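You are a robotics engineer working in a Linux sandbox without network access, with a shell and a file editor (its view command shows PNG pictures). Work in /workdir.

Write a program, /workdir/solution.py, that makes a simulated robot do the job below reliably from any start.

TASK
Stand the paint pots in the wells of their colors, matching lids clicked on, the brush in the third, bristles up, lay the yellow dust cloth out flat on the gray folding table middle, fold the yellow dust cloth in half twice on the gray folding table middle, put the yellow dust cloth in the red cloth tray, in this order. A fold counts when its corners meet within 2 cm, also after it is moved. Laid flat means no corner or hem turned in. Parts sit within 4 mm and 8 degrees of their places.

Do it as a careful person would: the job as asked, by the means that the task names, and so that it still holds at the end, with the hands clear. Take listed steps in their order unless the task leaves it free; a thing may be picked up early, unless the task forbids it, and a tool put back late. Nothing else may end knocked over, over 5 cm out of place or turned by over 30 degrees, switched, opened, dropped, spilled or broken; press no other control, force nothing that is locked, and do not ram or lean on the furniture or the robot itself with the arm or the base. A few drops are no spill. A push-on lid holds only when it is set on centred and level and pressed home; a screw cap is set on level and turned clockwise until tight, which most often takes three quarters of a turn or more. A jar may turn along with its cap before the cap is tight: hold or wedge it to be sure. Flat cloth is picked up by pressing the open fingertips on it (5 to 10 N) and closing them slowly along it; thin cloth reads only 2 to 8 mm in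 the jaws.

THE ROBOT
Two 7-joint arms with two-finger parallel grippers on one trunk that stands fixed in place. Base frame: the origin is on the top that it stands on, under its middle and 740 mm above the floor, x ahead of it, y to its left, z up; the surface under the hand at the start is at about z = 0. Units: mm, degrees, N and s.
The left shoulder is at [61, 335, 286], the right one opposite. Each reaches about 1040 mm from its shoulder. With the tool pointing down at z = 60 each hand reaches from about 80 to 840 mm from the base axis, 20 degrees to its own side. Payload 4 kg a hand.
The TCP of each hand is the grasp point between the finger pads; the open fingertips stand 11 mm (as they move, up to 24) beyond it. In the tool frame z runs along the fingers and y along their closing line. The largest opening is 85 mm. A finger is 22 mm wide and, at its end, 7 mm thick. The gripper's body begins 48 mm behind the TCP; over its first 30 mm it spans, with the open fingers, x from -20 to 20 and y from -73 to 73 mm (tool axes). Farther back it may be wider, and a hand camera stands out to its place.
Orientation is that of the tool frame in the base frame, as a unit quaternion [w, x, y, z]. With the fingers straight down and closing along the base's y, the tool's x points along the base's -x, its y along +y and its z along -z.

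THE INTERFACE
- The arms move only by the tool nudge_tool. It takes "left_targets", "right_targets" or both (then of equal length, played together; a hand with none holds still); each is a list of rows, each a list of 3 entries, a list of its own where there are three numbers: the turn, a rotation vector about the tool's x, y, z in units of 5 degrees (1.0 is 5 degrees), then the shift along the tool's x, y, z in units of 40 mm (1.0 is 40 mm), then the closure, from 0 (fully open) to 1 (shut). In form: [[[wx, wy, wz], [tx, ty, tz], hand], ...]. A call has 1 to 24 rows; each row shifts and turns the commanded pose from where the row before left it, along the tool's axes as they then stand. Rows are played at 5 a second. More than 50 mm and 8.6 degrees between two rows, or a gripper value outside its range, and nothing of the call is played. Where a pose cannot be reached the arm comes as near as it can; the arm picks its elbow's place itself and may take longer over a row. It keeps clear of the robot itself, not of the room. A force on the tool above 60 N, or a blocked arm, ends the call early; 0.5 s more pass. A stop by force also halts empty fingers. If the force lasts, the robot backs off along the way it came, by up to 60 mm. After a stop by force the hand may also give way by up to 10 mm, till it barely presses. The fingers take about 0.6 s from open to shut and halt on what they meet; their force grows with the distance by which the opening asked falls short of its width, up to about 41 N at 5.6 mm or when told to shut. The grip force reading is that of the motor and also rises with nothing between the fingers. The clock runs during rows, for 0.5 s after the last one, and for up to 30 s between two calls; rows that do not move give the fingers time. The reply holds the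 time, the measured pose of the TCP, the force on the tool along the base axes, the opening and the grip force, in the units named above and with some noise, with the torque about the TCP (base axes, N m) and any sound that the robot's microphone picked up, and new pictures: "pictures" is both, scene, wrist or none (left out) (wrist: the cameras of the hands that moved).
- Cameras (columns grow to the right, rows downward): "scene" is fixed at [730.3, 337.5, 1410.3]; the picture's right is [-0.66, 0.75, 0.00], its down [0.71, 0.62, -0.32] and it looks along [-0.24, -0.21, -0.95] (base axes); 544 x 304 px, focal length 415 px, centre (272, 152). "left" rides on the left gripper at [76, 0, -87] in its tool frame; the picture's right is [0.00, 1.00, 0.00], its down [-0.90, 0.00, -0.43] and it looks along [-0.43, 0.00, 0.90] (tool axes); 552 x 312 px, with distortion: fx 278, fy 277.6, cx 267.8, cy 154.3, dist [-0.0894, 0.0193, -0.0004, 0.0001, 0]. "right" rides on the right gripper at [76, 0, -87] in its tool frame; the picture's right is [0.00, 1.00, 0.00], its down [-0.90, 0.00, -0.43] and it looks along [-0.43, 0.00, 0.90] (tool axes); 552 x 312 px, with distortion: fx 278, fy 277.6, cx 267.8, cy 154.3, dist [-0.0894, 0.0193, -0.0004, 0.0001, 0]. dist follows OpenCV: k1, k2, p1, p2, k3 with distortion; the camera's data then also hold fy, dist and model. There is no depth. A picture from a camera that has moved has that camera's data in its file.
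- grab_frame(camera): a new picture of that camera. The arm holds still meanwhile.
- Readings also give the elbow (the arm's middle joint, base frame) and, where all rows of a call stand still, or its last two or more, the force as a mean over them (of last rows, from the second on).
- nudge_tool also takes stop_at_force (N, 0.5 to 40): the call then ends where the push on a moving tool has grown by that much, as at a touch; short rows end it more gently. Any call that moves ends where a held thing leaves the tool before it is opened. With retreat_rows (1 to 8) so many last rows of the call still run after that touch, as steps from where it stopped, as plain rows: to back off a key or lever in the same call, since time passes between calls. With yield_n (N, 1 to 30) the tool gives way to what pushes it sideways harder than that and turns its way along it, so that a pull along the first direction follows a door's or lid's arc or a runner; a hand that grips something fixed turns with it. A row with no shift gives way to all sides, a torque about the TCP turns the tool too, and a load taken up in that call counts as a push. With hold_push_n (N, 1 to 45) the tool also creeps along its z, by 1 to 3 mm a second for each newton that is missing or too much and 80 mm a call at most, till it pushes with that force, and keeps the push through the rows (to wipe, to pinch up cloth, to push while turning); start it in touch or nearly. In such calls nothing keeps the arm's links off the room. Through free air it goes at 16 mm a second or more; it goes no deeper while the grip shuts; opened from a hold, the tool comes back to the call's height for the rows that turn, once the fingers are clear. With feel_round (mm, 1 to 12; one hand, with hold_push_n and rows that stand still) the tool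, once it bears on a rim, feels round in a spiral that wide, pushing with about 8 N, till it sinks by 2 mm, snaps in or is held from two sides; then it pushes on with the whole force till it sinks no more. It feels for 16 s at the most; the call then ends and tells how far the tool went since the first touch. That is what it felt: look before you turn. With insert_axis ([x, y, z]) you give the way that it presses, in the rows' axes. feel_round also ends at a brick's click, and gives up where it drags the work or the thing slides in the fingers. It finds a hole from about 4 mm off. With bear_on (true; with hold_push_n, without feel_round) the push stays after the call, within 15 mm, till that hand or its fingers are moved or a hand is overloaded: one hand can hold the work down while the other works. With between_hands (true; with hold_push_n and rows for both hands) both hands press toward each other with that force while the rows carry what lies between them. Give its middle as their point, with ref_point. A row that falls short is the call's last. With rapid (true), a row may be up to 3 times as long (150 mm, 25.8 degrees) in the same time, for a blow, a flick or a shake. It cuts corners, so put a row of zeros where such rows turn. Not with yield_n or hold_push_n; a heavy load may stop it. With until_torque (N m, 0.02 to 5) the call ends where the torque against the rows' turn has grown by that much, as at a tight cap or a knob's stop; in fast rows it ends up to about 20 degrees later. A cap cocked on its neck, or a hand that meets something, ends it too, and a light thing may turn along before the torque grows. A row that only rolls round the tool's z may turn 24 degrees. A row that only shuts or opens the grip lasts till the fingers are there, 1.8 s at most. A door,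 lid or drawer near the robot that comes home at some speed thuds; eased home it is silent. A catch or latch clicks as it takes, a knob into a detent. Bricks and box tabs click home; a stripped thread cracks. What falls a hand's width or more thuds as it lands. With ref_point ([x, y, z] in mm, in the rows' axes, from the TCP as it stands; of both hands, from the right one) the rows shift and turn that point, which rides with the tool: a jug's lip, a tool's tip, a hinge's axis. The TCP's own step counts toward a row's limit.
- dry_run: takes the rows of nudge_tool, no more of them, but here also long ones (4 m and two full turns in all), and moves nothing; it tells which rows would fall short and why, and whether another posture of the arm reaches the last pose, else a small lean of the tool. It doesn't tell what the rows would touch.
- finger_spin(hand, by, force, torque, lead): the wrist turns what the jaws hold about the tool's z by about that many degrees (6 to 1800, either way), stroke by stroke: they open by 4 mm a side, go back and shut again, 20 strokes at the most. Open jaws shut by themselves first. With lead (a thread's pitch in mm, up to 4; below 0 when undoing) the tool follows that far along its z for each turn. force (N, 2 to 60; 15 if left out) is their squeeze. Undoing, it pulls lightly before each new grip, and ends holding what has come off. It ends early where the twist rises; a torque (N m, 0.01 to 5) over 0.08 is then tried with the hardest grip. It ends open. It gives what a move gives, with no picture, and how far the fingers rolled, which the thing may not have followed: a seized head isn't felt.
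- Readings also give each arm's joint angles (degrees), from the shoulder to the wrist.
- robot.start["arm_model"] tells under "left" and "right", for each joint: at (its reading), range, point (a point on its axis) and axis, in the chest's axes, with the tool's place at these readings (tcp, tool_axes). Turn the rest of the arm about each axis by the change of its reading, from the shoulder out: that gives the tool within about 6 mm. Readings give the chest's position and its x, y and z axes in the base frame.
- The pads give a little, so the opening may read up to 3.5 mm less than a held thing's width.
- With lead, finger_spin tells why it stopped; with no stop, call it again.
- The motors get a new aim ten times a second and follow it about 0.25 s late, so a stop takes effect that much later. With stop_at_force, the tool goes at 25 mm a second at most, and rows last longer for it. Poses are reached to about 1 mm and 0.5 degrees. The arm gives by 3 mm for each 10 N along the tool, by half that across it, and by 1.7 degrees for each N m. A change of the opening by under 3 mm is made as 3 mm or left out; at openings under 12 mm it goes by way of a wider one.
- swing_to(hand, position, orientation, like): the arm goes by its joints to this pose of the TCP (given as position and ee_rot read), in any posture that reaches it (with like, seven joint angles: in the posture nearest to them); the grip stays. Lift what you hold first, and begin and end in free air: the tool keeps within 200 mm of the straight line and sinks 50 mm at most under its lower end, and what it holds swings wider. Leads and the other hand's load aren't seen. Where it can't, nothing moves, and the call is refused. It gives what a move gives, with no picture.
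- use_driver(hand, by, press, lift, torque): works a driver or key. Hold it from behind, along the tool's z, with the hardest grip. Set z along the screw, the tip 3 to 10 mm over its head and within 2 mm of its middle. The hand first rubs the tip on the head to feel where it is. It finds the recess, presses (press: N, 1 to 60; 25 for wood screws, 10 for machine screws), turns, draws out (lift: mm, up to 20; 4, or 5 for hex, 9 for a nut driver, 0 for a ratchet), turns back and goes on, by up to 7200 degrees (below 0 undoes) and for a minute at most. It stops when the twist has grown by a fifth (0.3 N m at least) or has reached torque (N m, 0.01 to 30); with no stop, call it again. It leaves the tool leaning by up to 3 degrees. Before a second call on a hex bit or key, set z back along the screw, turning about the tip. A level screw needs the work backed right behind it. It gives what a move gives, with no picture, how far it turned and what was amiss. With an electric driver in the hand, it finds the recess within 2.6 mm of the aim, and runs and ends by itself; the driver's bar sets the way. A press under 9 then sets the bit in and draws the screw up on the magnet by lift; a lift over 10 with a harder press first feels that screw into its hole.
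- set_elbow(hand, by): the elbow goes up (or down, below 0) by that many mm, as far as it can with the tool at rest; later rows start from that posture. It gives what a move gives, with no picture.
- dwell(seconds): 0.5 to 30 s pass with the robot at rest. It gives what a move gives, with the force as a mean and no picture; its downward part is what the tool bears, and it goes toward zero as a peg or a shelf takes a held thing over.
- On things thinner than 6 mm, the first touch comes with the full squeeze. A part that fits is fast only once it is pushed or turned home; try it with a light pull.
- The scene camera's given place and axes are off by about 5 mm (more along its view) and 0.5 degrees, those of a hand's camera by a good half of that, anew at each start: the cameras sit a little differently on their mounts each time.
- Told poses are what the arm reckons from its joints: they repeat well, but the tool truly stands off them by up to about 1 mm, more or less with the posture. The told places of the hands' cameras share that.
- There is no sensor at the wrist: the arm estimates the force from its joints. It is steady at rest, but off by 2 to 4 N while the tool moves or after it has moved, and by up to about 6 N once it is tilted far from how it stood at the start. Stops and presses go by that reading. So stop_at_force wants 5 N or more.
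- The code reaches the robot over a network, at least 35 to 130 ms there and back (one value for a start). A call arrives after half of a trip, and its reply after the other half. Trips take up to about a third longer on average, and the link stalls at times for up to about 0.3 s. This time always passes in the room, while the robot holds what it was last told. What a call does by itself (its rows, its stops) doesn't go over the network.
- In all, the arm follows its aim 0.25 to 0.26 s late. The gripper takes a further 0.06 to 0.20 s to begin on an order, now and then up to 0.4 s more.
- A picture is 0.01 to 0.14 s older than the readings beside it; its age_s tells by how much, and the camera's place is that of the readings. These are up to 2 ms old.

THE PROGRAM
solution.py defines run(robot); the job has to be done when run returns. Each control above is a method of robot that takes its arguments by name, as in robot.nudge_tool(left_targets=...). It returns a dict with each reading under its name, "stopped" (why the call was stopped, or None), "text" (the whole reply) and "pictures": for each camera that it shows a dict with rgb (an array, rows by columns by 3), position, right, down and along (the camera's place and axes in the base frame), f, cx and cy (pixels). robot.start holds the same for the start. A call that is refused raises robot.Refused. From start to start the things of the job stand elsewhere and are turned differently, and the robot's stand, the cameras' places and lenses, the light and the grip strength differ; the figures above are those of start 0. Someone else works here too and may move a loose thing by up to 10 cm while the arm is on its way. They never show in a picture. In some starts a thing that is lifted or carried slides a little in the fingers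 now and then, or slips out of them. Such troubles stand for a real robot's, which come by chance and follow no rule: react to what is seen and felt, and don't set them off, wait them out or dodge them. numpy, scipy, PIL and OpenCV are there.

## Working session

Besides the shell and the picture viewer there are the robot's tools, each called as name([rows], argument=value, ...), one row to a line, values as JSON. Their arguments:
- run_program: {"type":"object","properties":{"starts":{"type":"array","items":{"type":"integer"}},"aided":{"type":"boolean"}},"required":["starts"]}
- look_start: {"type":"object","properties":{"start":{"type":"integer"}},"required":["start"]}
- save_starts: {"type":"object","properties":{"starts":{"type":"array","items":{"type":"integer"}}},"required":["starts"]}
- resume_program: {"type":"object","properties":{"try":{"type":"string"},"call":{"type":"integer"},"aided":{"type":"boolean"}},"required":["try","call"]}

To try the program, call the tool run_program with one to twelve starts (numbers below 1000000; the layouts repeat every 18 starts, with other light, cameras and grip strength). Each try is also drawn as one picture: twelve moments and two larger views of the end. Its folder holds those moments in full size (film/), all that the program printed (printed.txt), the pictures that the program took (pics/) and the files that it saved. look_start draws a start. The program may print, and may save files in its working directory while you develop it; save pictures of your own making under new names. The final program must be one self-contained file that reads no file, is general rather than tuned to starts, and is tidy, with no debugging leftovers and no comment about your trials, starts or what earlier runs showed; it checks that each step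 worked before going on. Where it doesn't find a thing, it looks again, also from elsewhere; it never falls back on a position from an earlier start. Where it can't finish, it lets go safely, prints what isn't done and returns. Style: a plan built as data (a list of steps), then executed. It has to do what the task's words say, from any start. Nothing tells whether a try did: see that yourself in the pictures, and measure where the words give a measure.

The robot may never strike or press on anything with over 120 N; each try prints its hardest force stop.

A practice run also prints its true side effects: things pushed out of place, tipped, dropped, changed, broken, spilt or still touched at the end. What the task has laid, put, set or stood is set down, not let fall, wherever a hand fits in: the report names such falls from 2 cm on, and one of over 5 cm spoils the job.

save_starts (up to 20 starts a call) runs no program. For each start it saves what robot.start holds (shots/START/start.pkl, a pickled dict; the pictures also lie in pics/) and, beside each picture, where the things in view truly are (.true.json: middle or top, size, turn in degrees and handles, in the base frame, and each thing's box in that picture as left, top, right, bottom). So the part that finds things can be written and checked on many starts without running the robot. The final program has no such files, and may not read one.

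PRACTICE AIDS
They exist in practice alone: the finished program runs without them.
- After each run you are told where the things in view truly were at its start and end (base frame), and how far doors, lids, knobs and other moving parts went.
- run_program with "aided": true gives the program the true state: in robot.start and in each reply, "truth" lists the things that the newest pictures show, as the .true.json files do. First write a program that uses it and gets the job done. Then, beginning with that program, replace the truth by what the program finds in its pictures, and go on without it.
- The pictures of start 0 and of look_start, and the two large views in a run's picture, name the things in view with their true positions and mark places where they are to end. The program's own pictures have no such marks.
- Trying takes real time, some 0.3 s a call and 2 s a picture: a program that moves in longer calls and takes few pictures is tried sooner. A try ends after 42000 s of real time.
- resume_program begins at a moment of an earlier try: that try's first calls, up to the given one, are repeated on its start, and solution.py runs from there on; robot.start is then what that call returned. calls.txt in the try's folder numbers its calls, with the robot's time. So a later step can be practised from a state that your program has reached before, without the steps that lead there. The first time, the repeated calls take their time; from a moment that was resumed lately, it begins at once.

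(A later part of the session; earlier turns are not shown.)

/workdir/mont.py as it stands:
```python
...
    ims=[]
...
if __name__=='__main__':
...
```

run_program(starts=[0,12,10,5,9,13,17,8,30,28,27,23], aided=true)

```text
start 0: the program ran to its end; ended at 136 s after 42 calls; force stops 0; side effects: none; picture: runs/006_start0/film.png
truly, at the start (base frame, mm): cream paint pot middle [584.0, 293.0, 25.0], turned 178.0 degrees; green paint pot middle [469.0, 229.0, 25.0], turned 10.0 degrees; stubby touch-up brush middle [456.0, 111.0, 46.0], turned -176.0 degrees; cream pot lid middle [551.0, 454.0, 7.0], turned -146.0 degrees; green pot lid middle [432.0, 329.0, 7.0], turned -97.0 degrees; yellow dust cloth middle [228.0, 26.0, 18.0], its own corners [[260.0, 78.0, 1.0], [122.0, 89.0, 7.0], [182.0, -81.0, 1.0], [369.0, -51.0, 1.0]], 33% lying open; gray folding table middle top [200.0, 100.0, 0.0], turned 180.0 degrees; red cloth tray inside top [512.0, -107.0, 4.0], turned -164.0 degrees; red cloth tray middle [512.0, -107.0, 15.0], turned -164.0 degrees; pot holder middle [600.0, 134.0, 11.0], turned 180.0 degrees
truly, at the end (base frame, mm): cream paint pot middle [584.0, 293.0, 25.0], turned 178.0 degrees; green paint pot middle [469.0, 229.0, 25.0], turned 10.0 degrees; stubby touch-up brush middle [456.0, 111.0, 46.0], turned -176.0 degrees; cream pot lid middle [551.0, 454.0, 7.0], turned -146.0 degrees; green pot lid middle [432.0, 329.0, 7.0], turned -97.0 degrees; yellow dust cloth middle [325.0, -96.0, 15.0], its own corners [[301.0, 22.0, 1.0], [209.0, -53.0, 1.0], [287.0, -92.0, 27.0], [347.0, -101.0, 5.0]], 25% lying open; gray folding table middle top [200.0, 100.0, 0.0], turned 180.0 degrees; red cloth tray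 inside top [514.0, -107.0, 4.0], turned -165.0 degrees; pot holder middle [600.0, 134.0, 11.0], turned 180.0 degrees
truly, parts that move: glue gun trigger slides from 0 (shut) to 12 (open) mm: -0 at the start, -0 to -0 on the way, -0 at the end
V 0 fold1 [  64. -101.   16.] [  34. -142.    0.]
fold2 [[0.0, 0.0, 0.0], [-92.0, -75.0, 0.0], [-14.0, -114.0, 26.0], [46.0, -123.0, 4.0]]

start 12: the program ran to its end; ended at 132 s after 41 calls; force stops 0; side effects: none; picture: runs/006_start12/film.png
truly, at the start (base frame, mm): cream paint pot middle [630.0, 234.0, 25.0], turned -31.0 degrees; green paint pot middle [548.0, 400.0, 25.0], turned 113.0 degrees; stubby touch-up brush middle [502.0, 121.0, 46.0], turned -142.0 degrees; cream pot lid middle [675.0, 363.0, 7.0], turned 12.0 degrees; green pot lid middle [458.0, 334.0, 7.0], turned 153.0 degrees; yellow dust cloth middle [278.0, 47.0, 18.0], its own corners [[327.0, 94.0, 1.0], [197.0, 115.0, 1.0], [180.0, -45.0, 2.0], [403.0, -5.0, 1.0]], 34% lying open; gray folding table middle top [250.0, 100.0, 0.0], turned -180.0 degrees; red cloth tray inside top [587.0, -51.0, 4.0], turned -162.0 degrees; red cloth tray middle [587.0, -51.0, 15.0], turned -162.0 degrees; pot holder middle [650.0, 134.0, 11.0], turned -180.0 degrees
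truly, at the end (base frame, mm): cream paint pot middle [630.0, 234.0, 25.0], turned -31.0 degrees; green paint pot middle [548.0, 400.0, 25.0], turned 113.0 degrees; stubby touch-up brush middle [502.0, 121.0, 46.0], turned -142.0 degrees; cream pot lid middle [675.0, 363.0, 7.0], turned 12.0 degrees; green pot lid middle [458.0, 334.0, 7.0], turned 153.0 degrees; yellow dust cloth middle [275.0, 143.0, 6.0], its own corners [[213.0, 196.0, 1.0], [225.0, 218.0, 17.0], [194.0, 229.0, 1.0], [187.0, 197.0, 5.0]], 28% lying open; gray folding table middle top [250.0, 100.0, 0.0], turned -180.0 degrees; red cloth tray inside top [587.0, -51.0, 4.0], turned -162.0 degrees
V 1 fold1 [-14.  -1.  15.] [-30.  -1.   3.]
fold2 [[0.0, 0.0, 0.0], [12.0, 22.0, 16.0], [-19.0, 33.0, 0.0], [-26.0, 1.0, 4.0]]

start 10: the program ran to its end; ended at 104 s after 36 calls; force stops 0; side effects: none; picture: runs/006_start10/film.png
truly, at the start (base frame, mm): cream paint pot middle [742.0, 256.0, 25.0], turned 121.0 degrees; green paint pot middle [640.0, 369.0, 25.0], turned 179.0 degrees; stubby touch-up brush middle [531.0, 38.0, 46.0], turned 158.0 degrees; cream pot lid middle [381.0, 368.0, 7.0], turned -70.0 degrees; green pot lid middle [498.0, 163.0, 7.0], turned -157.0 degrees; yellow dust cloth middle [259.0, 56.0, 22.0], its own corners [[262.0, 132.0, 1.0], [138.0, 107.0, 14.0], [199.0, -33.0, 1.0], [410.0, 22.0, 1.0]], 32% lying open; gray folding table middle top [250.0, 100.0, 0.0], turned -180.0 degrees; red cloth tray inside top [580.0, -134.0, 4.0], turned -176.0 degrees; red cloth tray middle [580.0, -134.0, 15.0], turned -176.0 degrees; pot holder middle [650.0, 134.0, 11.0], turned -180.0 degrees
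truly, at the end (base frame, mm): cream paint pot middle [742.0, 256.0, 25.0], turned 121.0 degrees; green paint pot middle [640.0, 369.0, 25.0], turned 179.0 degrees; stubby touch-up brush middle [531.0, 38.0, 46.0], turned 158.0 degrees; cream pot lid middle [381.0, 368.0, 7.0], turned -70.0 degrees; green pot lid middle [498.0, 163.0, 7.0], turned -157.0 degrees; yellow dust cloth middle [267.0, 143.0, 6.0], its own corners [[204.0, 187.0, 1.0], [196.0, 215.0, 16.0], [227.0, 226.0, 1.0], [235.0, 190.0, 4.0]], 27% lying open; gray folding table middle top [250.0, 100.0, 0.0], turned -180.0 degrees; red cloth tray inside top [580.0, -134.0, 4.0], turned -176.0 degrees
V 2 fold1 [30.  3.  3.] [36. -1.  7.]
fold2 [[0.0, 0.0, 0.0], [-8.0, 28.0, 15.0], [23.0, 39.0, 0.0], [31.0, 3.0, 3.0]]

start 5: the program crashed; ended at 14 s after 2 calls; force stops 0; side effects: none; picture: runs/006_start5/film.png
truly, at the start (base frame, mm): cream paint pot middle [645.0, 364.0, 25.0], turned 3.0 degrees; green paint pot middle [636.0, 174.0, 25.0], turned -71.0 degrees; stubby touch-up brush middle [504.0, 130.0, 46.0], turned -176.0 degrees; cream pot lid middle [628.0, 258.0, 7.0], turned -178.0 degrees; green pot lid middle [415.0, 322.0, 7.0], turned 129.0 degrees; yellow dust cloth middle [239.0, -48.0, 25.0], its own corners [[271.0, 24.0, 1.0], [135.0, -8.0, 1.0], [191.0, -119.0, 2.0], [361.0, -88.0, 1.0]], 26% lying open; gray folding table middle top [250.0, 50.0, 0.0], turned 180.0 degrees; red cloth tray inside top [621.0, -118.0, 4.0], turned -156.0 degrees; red cloth tray middle [621.0, -118.0, 15.0], turned -156.0 degrees; pot holder middle [650.0, 84.0, 11.0], turned 180.0 degrees
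truly, at the end (base frame, mm): cream paint pot middle [645.0, 364.0, 25.0], turned 3.0 degrees; green paint pot middle [636.0, 174.0, 25.0], turned -71.0 degrees; stubby touch-up brush middle [504.0, 130.0, 46.0], turned -176.0 degrees; cream pot lid middle [628.0, 258.0, 7.0], turned -178.0 degrees; green pot lid middle [415.0, 322.0, 7.0], turned 129.0 degrees; yellow dust cloth middle [239.0, -48.0, 25.0], its own corners [[271.0, 24.0, 1.0], [135.0, -8.0, 1.0], [191.0, -119.0, 2.0], [361.0, -88.0, 1.0]], 26% lying open; gray folding table middle top [250.0, 50.0, 0.0], turned 180.0 degrees; red cloth tray inside top [621.0, -118.0, 4.0], turned -156.0 degrees; pot holder middle [650.0, 84.0, 11.0], turned 180.0 degrees
Traceback (most recent call last):
  File "solution.py", line 554, in run
    pinch(b, hands, W, held=V % 2)
    ~~~~~^^^^^^^^^^^^^^^^^^^^^^^^^
  File "solution.py", line 515, in pinch
    b.travel({h: w[0] for h, w in zip(hands, ways)})
    ~~~~~~~~^^^^^^^^^^^^^^^^^^^^^^^^^^^^^^^^^^^^^^^^
  File "solution.py", line 455, in travel
    raise Trouble(f"the way is barred: {stopped}")
<run_path>.Trouble: the way is barred: it found no way there; nothing moved

start 9: the program ran to its end; ended at 144 s after 36 calls; force stops 0; side effects: none; picture: runs/006_start9/film.png
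truly, at the start (base frame, mm): cream paint pot middle [346.0, 300.0, 25.0], turned 18.0 degrees; green paint pot middle [488.0, 218.0, 25.0], turned -117.0 degrees; stubby touch-up brush middle [405.0, 117.0, 46.0], turned -158.0 degrees; cream pot lid middle [540.0, 323.0, 7.0], turned -16.0 degrees; green pot lid middle [618.0, 198.0, 7.0], turned -72.0 degrees; yellow dust cloth middle [197.0, 23.0, 20.0], its own corners [[252.0, 67.0, 1.0], [127.0, 72.0, 1.0], [93.0, -15.0, 1.0], [295.0, -97.0, 1.0]], 32% lying open; gray folding table middle top [150.0, 50.0, 0.0], turned 180.0 degrees; red cloth tray inside top [550.0, -118.0, 4.0], turned 177.0 degrees; pot holder middle [550.0, 84.0, 11.0], turned 180.0 degrees; red cloth tray middle [550.0, -118.0, 15.0], turned 177.0 degrees
truly, at the end (base frame, mm): cream paint pot middle [346.0, 300.0, 25.0], turned 18.0 degrees; green paint pot middle [488.0, 218.0, 25.0], turned -117.0 degrees; stubby touch-up brush middle [424.0, 120.0, 46.0], turned 151.0 degrees; cream pot lid middle [540.0, 323.0, 7.0], turned -16.0 degrees; green pot lid middle [618.0, 198.0, 7.0], turned -72.0 degrees; yellow dust cloth middle [253.0, 150.0, 14.0], its own corners [[177.0, 201.0, 1.0], [269.0, 66.0, 1.0], [294.0, 252.0, 1.0], [198.0, 184.0, 4.0]], 28% lying open; gray folding table middle top [150.0, 50.0, 0.0], turned 180.0 degrees; red cloth tray inside top [528.0, -96.0, 4.0], turned 177.0 degrees; pot holder middle [550.0, 84.0, 11.0], turned 180.0 degrees
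V 0 fold1 [ 15. -17.  34.] [187.  82.   4.]
fold2 [[0.0, 0.0, 0.0], [92.0, -135.0, 0.0], [117.0, 51.0, 0.0], [21.0, -17.0, 3.0]]

start 13: the program ran to its end; ended at 96 s after 39 calls; force stops 0; side effects: none; picture: runs/006_start13/film.png
truly, at the start (base frame, mm): cream paint pot middle [728.0, 247.0, 25.0], turned 1.0 degrees; green paint pot middle [496.0, 302.0, 25.0], turned 179.0 degrees; stubby touch-up brush middle [500.0, 68.0, 46.0], turned -161.0 degrees; cream pot lid middle [622.0, 193.0, 7.0], turned 5.0 degrees; green pot lid middle [481.0, 141.0, 7.0], turned 95.0 degrees; yellow dust cloth middle [178.0, 42.0, 18.0], its own corners [[233.0, 102.0, 1.0], [106.0, 147.0, 1.0], [87.0, -17.0, 2.0], [304.0, -47.0, 1.0]], 35% lying open; gray folding table middle top [250.0, 50.0, 0.0], turned -180.0 degrees; red cloth tray inside top [561.0, -166.0, 4.0], turned 172.0 degrees; red cloth tray middle [561.0, -166.0, 15.0], turned 172.0 degrees; pot holder middle [650.0, 84.0, 11.0], turned -180.0 degrees
truly, at the end (base frame, mm): cream paint pot middle [728.0, 247.0, 25.0], turned 1.0 degrees; green paint pot middle [496.0, 302.0, 25.0], turned 179.0 degrees; stubby touch-up brush middle [500.0, 68.0, 46.0], turned -161.0 degrees; cream pot lid middle [622.0, 193.0, 7.0], turned 5.0 degrees; green pot lid middle [481.0, 141.0, 7.0], turned 95.0 degrees; yellow dust cloth middle [296.0, -43.0, 25.0], its own corners [[314.0, 54.0, 1.0], [217.0, -45.0, 1.0], [395.0, -49.0, 15.0], [275.0, -10.0, 1.0]], 23% lying open; gray folding table middle top [250.0, 50.0, 0.0], turned -180.0 degrees; red cloth tray inside top [561.0, -166.0, 4.0], turned 172.0 degrees
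V 1 fold1 [-39. -64.   0.] [178.  -4.  14.]
fold2 [[0.0, 0.0, 0.0], [-97.0, -99.0, 0.0], [81.0, -103.0, 14.0], [-39.0, -64.0, 0.0]]

start 17: the program ran to its end; ended at 132 s after 42 calls; force stops 0; side effects: none; picture: runs/006_start17/film.png
truly, at the start (base frame, mm): cream paint pot middle [489.0, 180.0, 25.0], turned -178.0 degrees; green paint pot middle [454.0, 442.0, 25.0], turned 85.0 degrees; stubby touch-up brush middle [502.0, 97.0, 46.0], turned 153.0 degrees; cream pot lid middle [602.0, 351.0, 7.0], turned 41.0 degrees; green pot lid middle [513.0, 289.0, 7.0], turned 9.0 degrees; yellow dust cloth middle [216.0, 63.0, 19.0], its own corners [[274.0, 103.0, 1.0], [154.0, 156.0, 1.0], [104.0, 18.0, 3.0], [307.0, -66.0, 1.0]], 34% lying open; gray folding table middle top [250.0, 100.0, 0.0], turned 180.0 degrees; red cloth tray inside top [537.0, -74.0, 4.0], turned 155.0 degrees; red cloth tray middle [537.0, -74.0, 15.0], turned 155.0 degrees; pot holder middle [650.0, 134.0, 11.0], turned 180.0 degrees
truly, at the end (base frame, mm): cream paint pot middle [489.0, 180.0, 25.0], turned -178.0 degrees; green paint pot middle [454.0, 442.0, 25.0], turned 85.0 degrees; stubby touch-up brush middle [502.0, 97.0, 46.0], turned 153.0 degrees; cream pot lid middle [602.0, 351.0, 7.0], turned 41.0 degrees; green pot lid middle [513.0, 289.0, 7.0], turned 9.0 degrees; yellow dust cloth middle [227.0, -1.0, 15.0], its own corners [[146.0, -45.0, 1.0], [199.0, -44.0, 2.0], [253.0, 3.0, 14.0], [238.0, 19.0, 1.0]], 30% lying open; gray folding table middle top [250.0, 100.0, 0.0], turned 180.0 degrees; red cloth tray inside top [547.0, -80.0, 4.0], turned 158.0 degrees
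truly, parts that move: glue gun trigger slides from 0 (shut) to 12 (open) mm: -0 at the start, -0 to -0 on the way, -0 at the end
V 2 fold1 [100.  79.   0.] [79. 29. 32.]
fold2 [[0.0, 0.0, 0.0], [53.0, 1.0, 1.0], [107.0, 48.0, 13.0], [92.0, 64.0, 0.0]]

start 8: the program ran to its end; ended at 118 s after 39 calls; force stops 0; side effects: none; picture: runs/006_start8/film.png
truly, at the start (base frame, mm): cream paint pot middle [602.0, 406.0, 25.0], turned 44.0 degrees; green paint pot middle [686.0, 264.0, 25.0], turned -42.0 degrees; stubby touch-up brush middle [436.0, 147.0, 46.0], turned -157.0 degrees; cream pot lid middle [448.0, 277.0, 7.0], turned 145.0 degrees; green pot lid middle [472.0, 361.0, 7.0], turned 161.0 degrees; yellow dust cloth middle [192.0, 86.0, 21.0], its own corners [[229.0, 115.0, 1.0], [79.0, 139.0, 3.0], [118.0, 7.0, 2.0], [324.0, 45.0, 1.0]], 28% lying open; red cloth tray inside top [541.0, -72.0, 4.0], turned -170.0 degrees; red cloth tray middle [541.0, -72.0, 15.0], turned -170.0 degrees; pot holder middle [600.0, 134.0, 11.0], turned -180.0 degrees
truly, at the end (base frame, mm): cream paint pot middle [602.0, 406.0, 25.0], turned 44.0 degrees; green paint pot middle [686.0, 264.0, 25.0], turned -42.0 degrees; stubby touch-up brush middle [436.0, 147.0, 46.0], turned -157.0 degrees; cream pot lid middle [448.0, 277.0, 7.0], turned 145.0 degrees; green pot lid middle [472.0, 361.0, 7.0], turned 161.0 degrees; yellow dust cloth middle [241.0, -2.0, 14.0], its own corners [[218.0, 11.0, 1.0], [175.0, -52.0, 1.0], [353.0, -60.0, 1.0], [211.0, -76.0, 1.0]], 29% lying open; gray folding table middle top [200.0, 100.0, 0.0], turned -180.0 degrees; red cloth tray inside top [514.0, -62.0, 4.0], turned -170.0 degrees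; pot holder middle [600.0, 134.0, 11.0], turned -180.0 degrees
V 3 fold1 [   8. -104.    0.] [206.  12.  18.]
fold2 [[0.0, 0.0, 0.0], [-43.0, -63.0, 0.0], [135.0, -71.0, 0.0], [-7.0, -87.0, 0.0]]

start 30: the program ran to its end; ended at 102 s after 40 calls; force stops 0; side effects: none; picture: runs/006_start30/film.png
truly, at the start (base frame, mm): cream paint pot middle [631.0, 234.0, 25.0], turned -31.0 degrees; green paint pot middle [548.0, 400.0, 25.0], turned 113.0 degrees; stubby touch-up brush middle [502.0, 121.0, 46.0], turned -142.0 degrees; cream pot lid middle [675.0, 363.0, 7.0], turned 12.0 degrees; green pot lid middle [458.0, 334.0, 7.0], turned 153.0 degrees; yellow dust cloth middle [278.0, 47.0, 18.0], its own corners [[327.0, 94.0, 1.0], [197.0, 115.0, 1.0], [180.0, -45.0, 2.0], [403.0, -5.0, 1.0]], 34% lying open; gray folding table middle top [250.0, 100.0, 0.0], turned 180.0 degrees; red cloth tray inside top [587.0, -51.0, 4.0], turned -162.0 degrees; red cloth tray middle [587.0, -51.0, 15.0], turned -162.0 degrees; pot holder middle [650.0, 134.0, 11.0], turned 180.0 degrees
truly, at the end (base frame, mm): cream paint pot middle [631.0, 234.0, 25.0], turned -31.0 degrees; green paint pot middle [548.0, 400.0, 25.0], turned 113.0 degrees; stubby touch-up brush middle [502.0, 121.0, 46.0], turned -142.0 degrees; cream pot lid middle [675.0, 363.0, 7.0], turned 12.0 degrees; green pot lid middle [458.0, 334.0, 7.0], turned 153.0 degrees; yellow dust cloth middle [317.0, 120.0, 9.0], its own corners [[222.0, 192.0, 1.0], [281.0, 121.0, 33.0], [302.0, 226.0, 1.0], [350.0, 149.0, 4.0]], 29% lying open; gray folding table middle top [250.0, 100.0, 0.0], turned 180.0 degrees; red cloth tray inside top [587.0, -51.0, 4.0], turned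 -162.0 degrees
truly, parts that move: glue gun trigger slides from 0 (shut) to 12 (open) mm: -0 at the start, -0 to -0 on the way, -0 at the end
V 4 fold1 [134. -41.   5.] [ 27. -17.  16.]
fold2 [[0.0, 0.0, 0.0], [59.0, -71.0, 32.0], [80.0, 34.0, 0.0], [128.0, -43.0, 3.0]]

start 28: the program ran to its end; ended at 93 s after 38 calls; force stops 0; side effects: none; picture: runs/006_start28/film.png
truly, at the start (base frame, mm): cream paint pot middle [742.0, 256.0, 25.0], turned 121.0 degrees; green paint pot middle [640.0, 369.0, 25.0], turned 179.0 degrees; stubby touch-up brush middle [531.0, 38.0, 46.0], turned 158.0 degrees; cream pot lid middle [381.0, 368.0, 7.0], turned -70.0 degrees; green pot lid middle [498.0, 163.0, 7.0], turned -157.0 degrees; yellow dust cloth middle [259.0, 56.0, 22.0], its own corners [[262.0, 132.0, 1.0], [138.0, 107.0, 14.0], [199.0, -33.0, 1.0], [410.0, 22.0, 1.0]], 32% lying open; red cloth tray inside top [580.0, -134.0, 4.0], turned -176.0 degrees; red cloth tray middle [580.0, -134.0, 15.0], turned -176.0 degrees; pot holder middle [650.0, 134.0, 11.0], turned 180.0 degrees
truly, at the end (base frame, mm): cream paint pot middle [742.0, 256.0, 25.0], turned 121.0 degrees; green paint pot middle [640.0, 369.0, 25.0], turned 179.0 degrees; stubby touch-up brush middle [531.0, 38.0, 46.0], turned 158.0 degrees; cream pot lid middle [381.0, 368.0, 7.0], turned -70.0 degrees; green pot lid middle [498.0, 163.0, 7.0], turned -157.0 degrees; yellow dust cloth middle [318.0, 130.0, 9.0], its own corners [[284.0, 191.0, 1.0], [364.0, 124.0, 20.0], [345.0, 156.0, 22.0], [295.0, 194.0, 5.0]], 20% lying open; gray folding table middle top [250.0, 100.0, 0.0], turned 180.0 degrees; red cloth tray inside top [580.0, -134.0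, 4.0], turned -176.0 degrees
V 5 fold1 [44. -3.  4.] [36. -9.  5.]
fold2 [[0.0, 0.0, 0.0], [80.0, -67.0, 19.0], [61.0, -35.0, 21.0], [11.0, 3.0, 4.0]]

start 27: the program ran to its end; ended at 132 s after 40 calls; force stops 1, the hardest at 89 N; side effects: none; picture: runs/006_start27/film.png
truly, at the start (base frame, mm): cream paint pot middle [346.0, 300.0, 25.0], turned 18.0 degrees; green paint pot middle [488.0, 218.0, 25.0], turned -117.0 degrees; stubby touch-up brush middle [405.0, 117.0, 46.0], turned -158.0 degrees; cream pot lid middle [540.0, 323.0, 7.0], turned -16.0 degrees; green pot lid middle [618.0, 198.0, 7.0], turned -72.0 degrees; yellow dust cloth middle [197.0, 23.0, 20.0], its own corners [[252.0, 67.0, 1.0], [127.0, 72.0, 1.0], [93.0, -15.0, 1.0], [295.0, -97.0, 1.0]], 32% lying open; gray folding table middle top [150.0, 50.0, 0.0], turned 180.0 degrees; red cloth tray inside top [550.0, -118.0, 4.0], turned 177.0 degrees; red cloth tray middle [550.0, -118.0, 15.0], turned 177.0 degrees; pot holder middle [550.0, 84.0, 11.0], turned 180.0 degrees
truly, at the end (base frame, mm): cream paint pot middle [346.0, 300.0, 25.0], turned 18.0 degrees; green paint pot middle [488.0, 218.0, 25.0], turned -117.0 degrees; stubby touch-up brush middle [400.0, -13.0, 12.0], turned 105.0 degrees; cream pot lid middle [540.0, 323.0, 7.0], turned -16.0 degrees; green pot lid middle [618.0, 198.0, 7.0], turned -72.0 degrees; yellow dust cloth middle [312.0, -68.0, 5.0], its own corners [[147.0, 43.0, 1.0], [249.0, -212.0, 1.0], [348.0, -226.0, 1.0], [456.0, 24.0, 1.0]], 68% lying open; gray folding table middle top [150.0, 50.0, 0.0], turned 180.0 degrees; red cloth tray inside top [550.0, -118.0, 4.0], turned 177.0 degrees; pot holder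 middle [550.0, 84.0, 11.0], turned 180.0 degrees
V 4 fold1 [316. -15.   0.] [95. -6.  0.]
fold2 [[0.0, 0.0, 0.0], [102.0, -255.0, 0.0], [201.0, -269.0, 0.0], [309.0, -19.0, 0.0]]

start 23: the program crashed; ended at 13 s after 2 calls; force stops 0; side effects: none; picture: runs/006_start23/film.png
truly, at the start (base frame, mm): cream paint pot middle [645.0, 364.0, 25.0], turned 3.0 degrees; green paint pot middle [636.0, 174.0, 25.0], turned -71.0 degrees; stubby touch-up brush middle [504.0, 130.0, 46.0], turned -176.0 degrees; cream pot lid middle [628.0, 258.0, 7.0], turned -178.0 degrees; green pot lid middle [415.0, 322.0, 7.0], turned 129.0 degrees; yellow dust cloth middle [239.0, -48.0, 25.0], its own corners [[271.0, 24.0, 1.0], [135.0, -8.0, 1.0], [191.0, -119.0, 2.0], [361.0, -88.0, 1.0]], 26% lying open; gray folding table middle top [250.0, 50.0, 0.0], turned 180.0 degrees; red cloth tray inside top [621.0, -118.0, 4.0], turned -156.0 degrees; red cloth tray middle [621.0, -118.0, 15.0], turned -156.0 degrees; pot holder middle [650.0, 84.0, 11.0], turned 180.0 degrees
truly, at the end (base frame, mm): cream paint pot middle [645.0, 364.0, 25.0], turned 3.0 degrees; green paint pot middle [636.0, 174.0, 25.0], turned -71.0 degrees; stubby touch-up brush middle [504.0, 130.0, 46.0], turned -176.0 degrees; cream pot lid middle [628.0, 258.0, 7.0], turned -178.0 degrees; green pot lid middle [415.0, 322.0, 7.0], turned 129.0 degrees; yellow dust cloth middle [239.0, -48.0, 25.0], its own corners [[271.0, 24.0, 1.0], [135.0, -8.0, 1.0], [191.0, -119.0, 2.0], [361.0, -88.0, 1.0]], 26% lying open; gray folding table middle top [250.0, 50.0, 0.0], turned 180.0 degrees; red cloth tray inside top [621.0, -118.0, 4.0], turned -156.0 degrees; pot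 holder middle [650.0, 84.0, 11.0], turned 180.0 degrees
Traceback (most recent call last):
  File "solution.py", line 554, in run
    pinch(b, hands, W, held=V % 2)
    ~~~~~^^^^^^^^^^^^^^^^^^^^^^^^^
  File "solution.py", line 515, in pinch
    b.travel({h: w[0] for h, w in zip(hands, ways)})
    ~~~~~~~~^^^^^^^^^^^^^^^^^^^^^^^^^^^^^^^^^^^^^^^^
  File "solution.py", line 455, in travel
    raise Trouble(f"the way is barred: {stopped}")
<run_path>.Trouble: the way is barred: it found no way there; nothing moved
```

```bash
cd /workdir; python3 show.py 006 flat,fold1,fold2 190 1.4 6; grep -h "SWING" runs/006*/log.txt | head -8; grep  "COST\|stopped\|TEXT" runs/006*/log.txt | cut -c9-150 | awk '{printf "%s; ", $0}' | sed 's/\/log.txt:COST//g; s/\(\.[0-9]\)[0-9]*/\1/g' | cut -c1-2500
```

```text
[4.0] SWING real 11 
[15.7] SWING real 30 
[44.3] SWING real 14 
[55.5] SWING real 28 
[56.3] SWING real 3 
[61.5] SWING real 9 
[69.7] SWING real 16 
[93.6] SWING real 9 
_start0 932.8; _start0 2.3; _start0 0.2; _start10 1.2; _start10 102.4; _start10 0.0; _start12 1.2; _start12 1.4; _start12 0.0; _start13 217.2; _start13 1.1; _start13 0.0; _start17 538.0; _start17 645.4; _start17 0.0; _start23 4.0; _start27 368.9; _start27 1443.8; _start27/log.txt:[45.7] rows 5 real 8  stopped in row 4 (left hand): the force on the tool passed its limit at 89 N (the readings are from aft; _start27 0.0; _start28 1.2; _start28 1.9; _start28 0.0; _start30 1.2; _start30 701.5; _start30 0.0; _start5 4.0; _start8 4.3; _start8 792.9; _start8 0.0; _start9 368.9; _start9 491.1; _start9 0.0; Traceback (most recent call last):
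  File "/workdir/show.py", line 30, in <module>
    for sh in pickle.load(open(d+'/shots.pkl','rb')):
                          ~~~~^^^^^^^^^^^^^^^^^^^^^
FileNotFoundError: [Errno 2] No such file or directory: 'runs/006_start5/shots.pkl'
```

View /workdir/v/a.png

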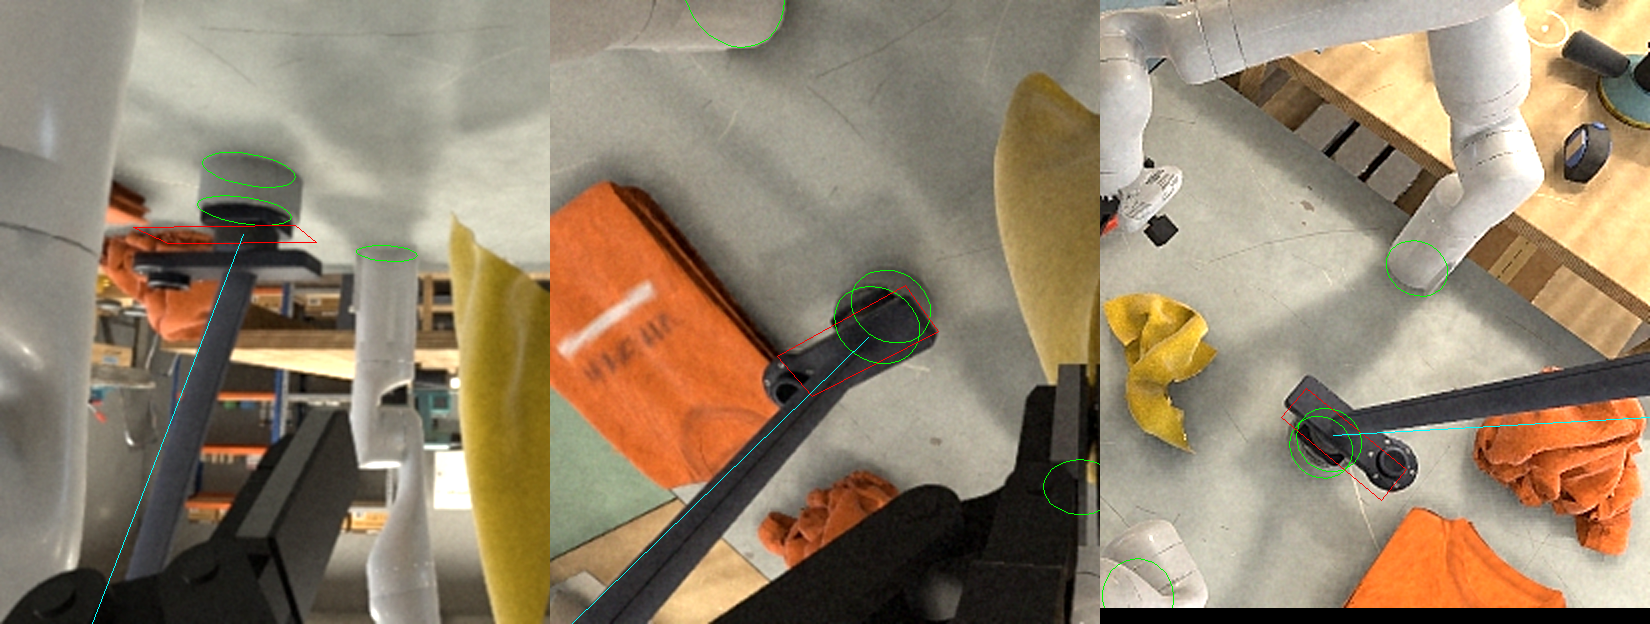

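```bash
cd /workdir && ls && wc -l src/*.py && cat show.py mont.py build.sh
```

```text
build.sh
mont.py
pics
runs
shots
show.py
solution.py
src
start0
v
  239 src/a_core.py
  234 src/b_plan.py
   36 src/dev.py
   94 src/x1.py
  603 total
import sys,glob,pickle,numpy as np,cv2
from mont import mont
def project(pic,P):
    R=np.array([pic['right'],pic['down'],pic['along']]); c=(np.asarray(P,float)-pic['position'])@R.T
    x=c[...,:2]/c[...,2:]
    if 'dist' in pic:
        k=pic['dist']; r2=(x**2).sum(-1,keepdims=True); x=x*(1+k[0]*r2+k[1]*r2**2)
    return x*[pic['f'],pic.get('fy',pic['f'])]+[pic['cx'],pic['cy']]
def cloth_view(sh,label,half=220,res=1.25,centre=None):
    c=sh['truth'].get('yellow dust cloth')
    if centre is None: centre=c['centre'] if c else (220,60)
    g=np.arange(-half,half,res); X,Y=np.meshgrid(centre[0]-g,centre[1]-g,indexing='ij')
    uv=project(sh['pic'],np.dstack([X,Y,0*X])).astype('f4')
    im=cv2.remap(sh['pic']['rgb'][...,::-1].copy(),uv[...,0],uv[...,1],cv2.INTER_CUBIC)
    im=np.clip(im*1.4,0,255).astype('u1')
    if c:
        o=sh['pic']['position']
        for k,p in enumerate(c['own_corners']):
            p=np.array(p); p=o+(p-o)*o[2]/(o[2]-p[2])
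            q=(int((centre[1]-p[1]+half)/res),int((centre[0]-p[0]+half)/res)); cv2.circle(im,q,2,(255,0,0),-1); cv2.putText(im,str(k),(q[0]+4,q[1]),0,.4,(255,255,255),1)
        label+=f" {c['lies_open']} top{c['top_z']:.0f}"
    cv2.putText(im,label,(3,12),0,.45,(255,255,0),1)
    return im
if __name__=='__main__':
    run,tags,half,res,cols=sys.argv[1],sys.argv[2].split(','),float(sys.argv[3]),float(sys.argv[4]),int(sys.argv[5])
    only=sys.argv[6:] 
    ims=[]
    for d in sorted(glob.glob(f'runs/{run}_start*'),key=lambda s:int(s.split('start')[1].split('_')[0])):
        if only and d.split('start')[1] not in only: continue
        for sh in pickle.load(open(d+'/shots.pkl','rb')):
            if sh['tag'] in tags and sh['camera']!='scene': ims.append(cloth_view(sh,d.split('start')[1]+' '+sh['tag'],half,res))
    mont(ims,'v/a.png',cols)
import sys,glob,numpy as np,cv2
def mont(files,out,cols=3,scale=1.0):
    ims=[]
    for f in files:
        im=cv2.imread(f) if isinstance(f,str) else f
        if isinstance(f,str): cv2.putText(im,f.split('/')[-1][:-4],(3,12),0,0.45,(255,255,0),1)
        ims.append(cv2.resize(im,None,fx=scale,fy=scale,interpolation=cv2.INTER_AREA if scale<1 else cv2.INTER_CUBIC))
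    h=max(i.shape[0] for i in ims); w=max(i.shape[1] for i in ims)
    rows=(len(ims)+cols-1)//cols
    M=np.zeros((rows*h,cols*w,3),np.uint8)
    for k,i in enumerate(ims): M[k//cols*h:k//cols*h+i.shape[0],k%cols*w:k%cols*w+i.shape[1]]=i
    cv2.imwrite(out,M)
if __name__=='__main__':
    mont(sys.argv[4:],sys.argv[1],int(sys.argv[2]),float(sys.argv[3]))
#!/bin/bash
# usage: build.sh [extra files...]
cd /workdir; cat src/[a-z]_*.py "$@" > solution.py; python3 -c "import ast;ast.parse(open('solution.py').read())"
```

```bash
cd /workdir && cat src/a_core.py
```

```text
import itertools
import math

import cv2
import numpy as np
from scipy import ndimage, optimize
from scipy.spatial.transform import Rotation

FULL_OPEN = 85.0
CAMERA_TILT = 25.5
CAMERA_PLACE = np.array([76.0, 0.0, -87.0])
WRIST_TO_TCP = 309.5
GIVE = 0.3                      # mm that the arm gives along the tool for each newton


class Trouble(Exception):
    """A step cannot go on as planned."""


# ---------------------------------------------------------------- geometry
# A hand's pose is seven numbers: x, y, z of the TCP, the heading of the tool's x (the camera's side),
# the lean of the fingers toward the base's x and y, in degrees, and the opening.

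def unit(v):
    v = np.asarray(v, float)
    return v / max(np.linalg.norm(v), 1e-9)


def apart(a, b):
    return float(np.linalg.norm(np.asarray(a)[:2] - np.asarray(b)[:2]))


def heading(degrees):
    return np.array([math.cos(math.radians(degrees)), math.sin(math.radians(degrees))])


def bearing(v):
    return math.degrees(math.atan2(v[1], v[0]))


def wrap(degrees, period=360.0):
    return (degrees + period / 2) % period - period / 2


def across(v):
    return np.array([-v[1], v[0]])


def spun(v, degrees):
    """Vectors in the plane, turned anticlockwise."""
    c, s = heading(degrees)
    return np.asarray(v, float) @ np.array([[c, s], [-s, c]])


def pose(xy, z, yaw, lean=(0.0, 0.0), opening=FULL_OPEN):
    return np.array([xy[0], xy[1], z, yaw, lean[0], lean[1], opening], float)


def axes_of(p):
    """The tool's axes, as columns, for one pose or an array of poses."""
    flat = np.radians(np.reshape(p, (-1, 7))[:, 3:6])
    zero = np.zeros(len(flat))
    c, s = np.cos(flat[:, 0]), np.sin(flat[:, 0])
    upright = np.stack([c, s, zero, s, -c, zero, zero, zero, zero - 1], 1).reshape(-1, 3, 3)
    lean = Rotation.from_rotvec(np.c_[flat[:, 2], -flat[:, 1], zero]).as_matrix()
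    return (lean @ upright).reshape(np.shape(p)[:-1] + (3, 3))


def pose_of(position, axes, near_yaw, opening):
    z = axes[:, 2]
    lean = unit(z[:2]) * math.degrees(math.acos(np.clip(-z[2], -1, 1)))
    upright = Rotation.from_rotvec([-lean[1], lean[0], 0.0], degrees=True).as_matrix() @ axes
    return pose(position, position[2], near_yaw + wrap(bearing(upright[:, 0]) - near_yaw), lean, opening)


def moved(p, dxy=(0.0, 0.0), dz=0.0, opening=None):
    p = p + np.array([dxy[0], dxy[1], dz, 0, 0, 0, 0.0])
    if opening is not None:
        p[6] = opening
    return p


def tip_reach(opening):
    """How far the fingertips stand beyond the TCP at this opening."""
    return 24.0 - 0.935 * (56.94 - np.sqrt(57.15 ** 2 - (opening / 2 - 4.9) ** 2))


def tip_pose(xy, z, yaw, lean=(0.0, 0.0), opening=0.0):
    """The pose that puts the middle between the fingertips at this place."""
    p = pose(xy, z, yaw, lean, opening)
    p[:3] -= axes_of(p)[:, 2] * tip_reach(opening)
    return p


def tip_of(p):
    return p[:3] + axes_of(p)[:, 2] * tip_reach(p[6])


def view_pose(xy, height, yaw, tilt=CAMERA_TILT, opening=FULL_OPEN):
    """The pose whose camera looks at this place from this height: straight down at the full tilt."""
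    p = pose(np.asarray(xy)[:2] + heading(yaw) * height * math.tan(math.radians(CAMERA_TILT - tilt)),
             height, yaw, heading(yaw) * tilt, opening)
    p[:3] -= axes_of(p) @ CAMERA_PLACE
    return p


def rows_between(a, b, step=45.0, angle=8.0):
    d = b - a
    return max(np.linalg.norm(d[:3]) / step, math.hypot(d[3], 1.3 * np.linalg.norm(d[4:6])) / angle)


# ---------------------------------------------------------------- the arms

class Kinematics:
    """An arm's joints, worked for many postures at once."""

    def __init__(self, model, chest, chest_axes, sign):
        frame = np.array(chest_axes, float).T
        self.sign = sign
        self.rest = np.radians(model["at"])
        self.limits = np.array(model["range"], float)
        self.points = np.array(model["point"]) @ frame.T + chest
        self.axes = np.array([unit(a) for a in model["axis"]]) @ frame.T
        self.skews = np.array([np.cross(np.eye(3), a) for a in self.axes])
        self.tcp = frame @ model["tcp"] + chest
        self.tool = Rotation.from_matrix(frame @ np.array(model["tool_axes"]).T).as_matrix()
        self.foot, self.shoulder = self.points[0], self.points[1]
        self.upper = np.linalg.norm(self.points[3] - self.points[1])
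        self.fore = np.linalg.norm(self.points[5] - self.points[3])

    def forward(self, q):
        """For each posture: the TCP, the tool's axes, and each joint's point and axis."""
        rot, shift = np.tile(np.eye(3), (len(q), 1, 1)), np.zeros((len(q), 3))
        points, axes = np.empty((len(q), 7, 3)), np.empty((len(q), 7, 3))
        for i, skew in enumerate(self.skews):
            points[:, i], axes[:, i] = rot @ self.points[i] + shift, rot @ self.axes[i]
            angle = (q[:, i] - self.rest[i])[:, None, None]
            rot = rot @ (np.eye(3) + np.sin(angle) * skew + (1 - np.cos(angle)) * (skew @ skew))
            shift = points[:, i] - rot @ self.points[i]
        return rot @ self.tcp + shift, rot @ self.tool, points, axes

    def follow(self, q, poses, rounds=3):
        """The postures that the least joint motion reaches, their joints' points, and the misses in mm."""
        goal, q = axes_of(poses), q.copy()
        for left in range(rounds, -1, -1):
            tcp, tool, points, axes = self.forward(q)
            twist = np.cross(tool, goal, axis=1).sum(2) / 2
            miss = np.c_[poses[:, :3] - tcp, 200 * twist]
            size = np.linalg.norm(miss, axis=1)
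            if not left or size.max() < 1:
                return q, points, size
            jac = np.concatenate([np.cross(axes, tcp[:, None] - points), 200 * axes], 2)
            miss *= np.minimum(1, 120 / np.maximum(size, 1e-6))[:, None]
            q += (jac @ np.linalg.solve(jac.transpose(0, 2, 1) @ jac + 60 * np.eye(6), miss[..., None]))[..., 0]

    def upright(self, poses):
        """The postures with the elbow up that reach these poses."""
        z = axes_of(poses)[:, :, 2]
        arm = poses[:, :3] - WRIST_TO_TCP * z - self.shoulder
        span = np.clip(np.linalg.norm(arm, axis=1), abs(self.upper - self.fore) + 1, self.upper + self.fore - 1)
        azimuth = np.arctan2(arm[:, 1], arm[:, 0])
        lift = np.arctan2(np.hypot(arm[:, 0], arm[:, 1]), arm[:, 2]) - np.arccos(
            (self.upper ** 2 + span ** 2 - self.fore ** 2) / (2 * self.upper * span))
        bend = np.arccos((span ** 2 - self.upper ** 2 - self.fore ** 2) / (2 * self.upper * self.fore))
        pitch = np.arctan2(z[:, 0] * np.cos(azimuth) + z[:, 1] * np.sin(azimuth), z[:, 2]) % (2 * np.pi)
        roll = -self.sign * (np.radians(poses[:, 3]) - azimuth)
        q = np.c_[-self.sign * azimuth, lift, 0 * lift, bend, 0 * lift, pitch - lift - bend, roll]
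        return self.follow(q, poses, 12)[0]


class Hand:
    """One arm: its model, its newest readings and the pose that it was last told."""

    def __init__(self, side, start):
        self.side = side
        self.sign = 1 if side == "left" else -1
        self.model = Kinematics(start["arm_model"][side], np.array(start["chest position"]), start["chest axes"],
                                self.sign)
        self.read(start)
        self.aim = moved(self.pose, opening=FULL_OPEN)

    def read(self, reply):
        def get(name):
            return np.array(reply[f"{self.side}_{name}"], float)

        w, x, y, z = get("ee_rot")
        self.joints = np.radians(get("joint angles"))
        self.force = get("wrist_force")
        self.opening = float(get("gripper_width"))
        rolled = self.joints.copy()
        rolled[[4, 6]] = 0
        axes = self.model.forward(rolled[None])[3][0]
        yaw = wrap(bearing(axes[5]) - 90) - self.sign * math.degrees(
            self.joints[6] + self.joints[4] * math.cos(self.joints[5]))
        self.pose = pose_of(get("position"), Rotation.from_quat([x, y, z, w]).as_matrix(), yaw, self.opening)

    def outward(self, xy):
        """The heading from the shoulder to this place: the middle of the wrist's range there."""
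        return bearing(np.asarray(xy)[:2] - self.model.shoulder[:2])

    def yaws(self, xy, yaw, period=180.0):
        """The headings, whole periods from this one, that lie in the wrist's range at this place."""
        middle = self.outward(xy)
        first = middle + wrap(yaw - middle, period)
        count = int(180 / period) + 1
        return [first + k * period for k in range(-count, count + 1) if abs(first + k * period - middle) < 165]


class Path:
    """Rows for one hand or both, gathered before they are played."""

    def __init__(self, *hands):
        self.hands = hands
        self.rows = {hand: [hand.aim] for hand in hands}

    def ends(self):
        return [self.rows[hand][-1] for hand in self.hands]

    def to(self, *goals, speed=220.0, rows=1):
        """Straight on to one pose for each hand, at most at this speed in mm/s."""
        count = max([rows] + [math.ceil(rows_between(a, b, speed / 5) - 1e-6) for a, b in zip(self.ends(), goals)])
        for hand, start, goal in zip(self.hands, self.ends(), goals):
            self.rows[hand] += [start + (goal - start) * i / count for i in range(1, count + 1)]
        return self

    def through(self, keys, **how):
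        """On through a list of poses for each hand."""
        for goals in zip(*keys):
            self.to(*goals, **how)
        return self

    def up(self, dz, **how):
        return self.to(*[moved(p, dz=dz) for p in self.ends()], **how)

    def grip(self, opening, rows=1):
        return self.to(*[moved(p, opening=opening) for p in self.ends()], rows=rows)

    def wait(self, rows):
        return self.to(*self.ends(), rows=rows)
```

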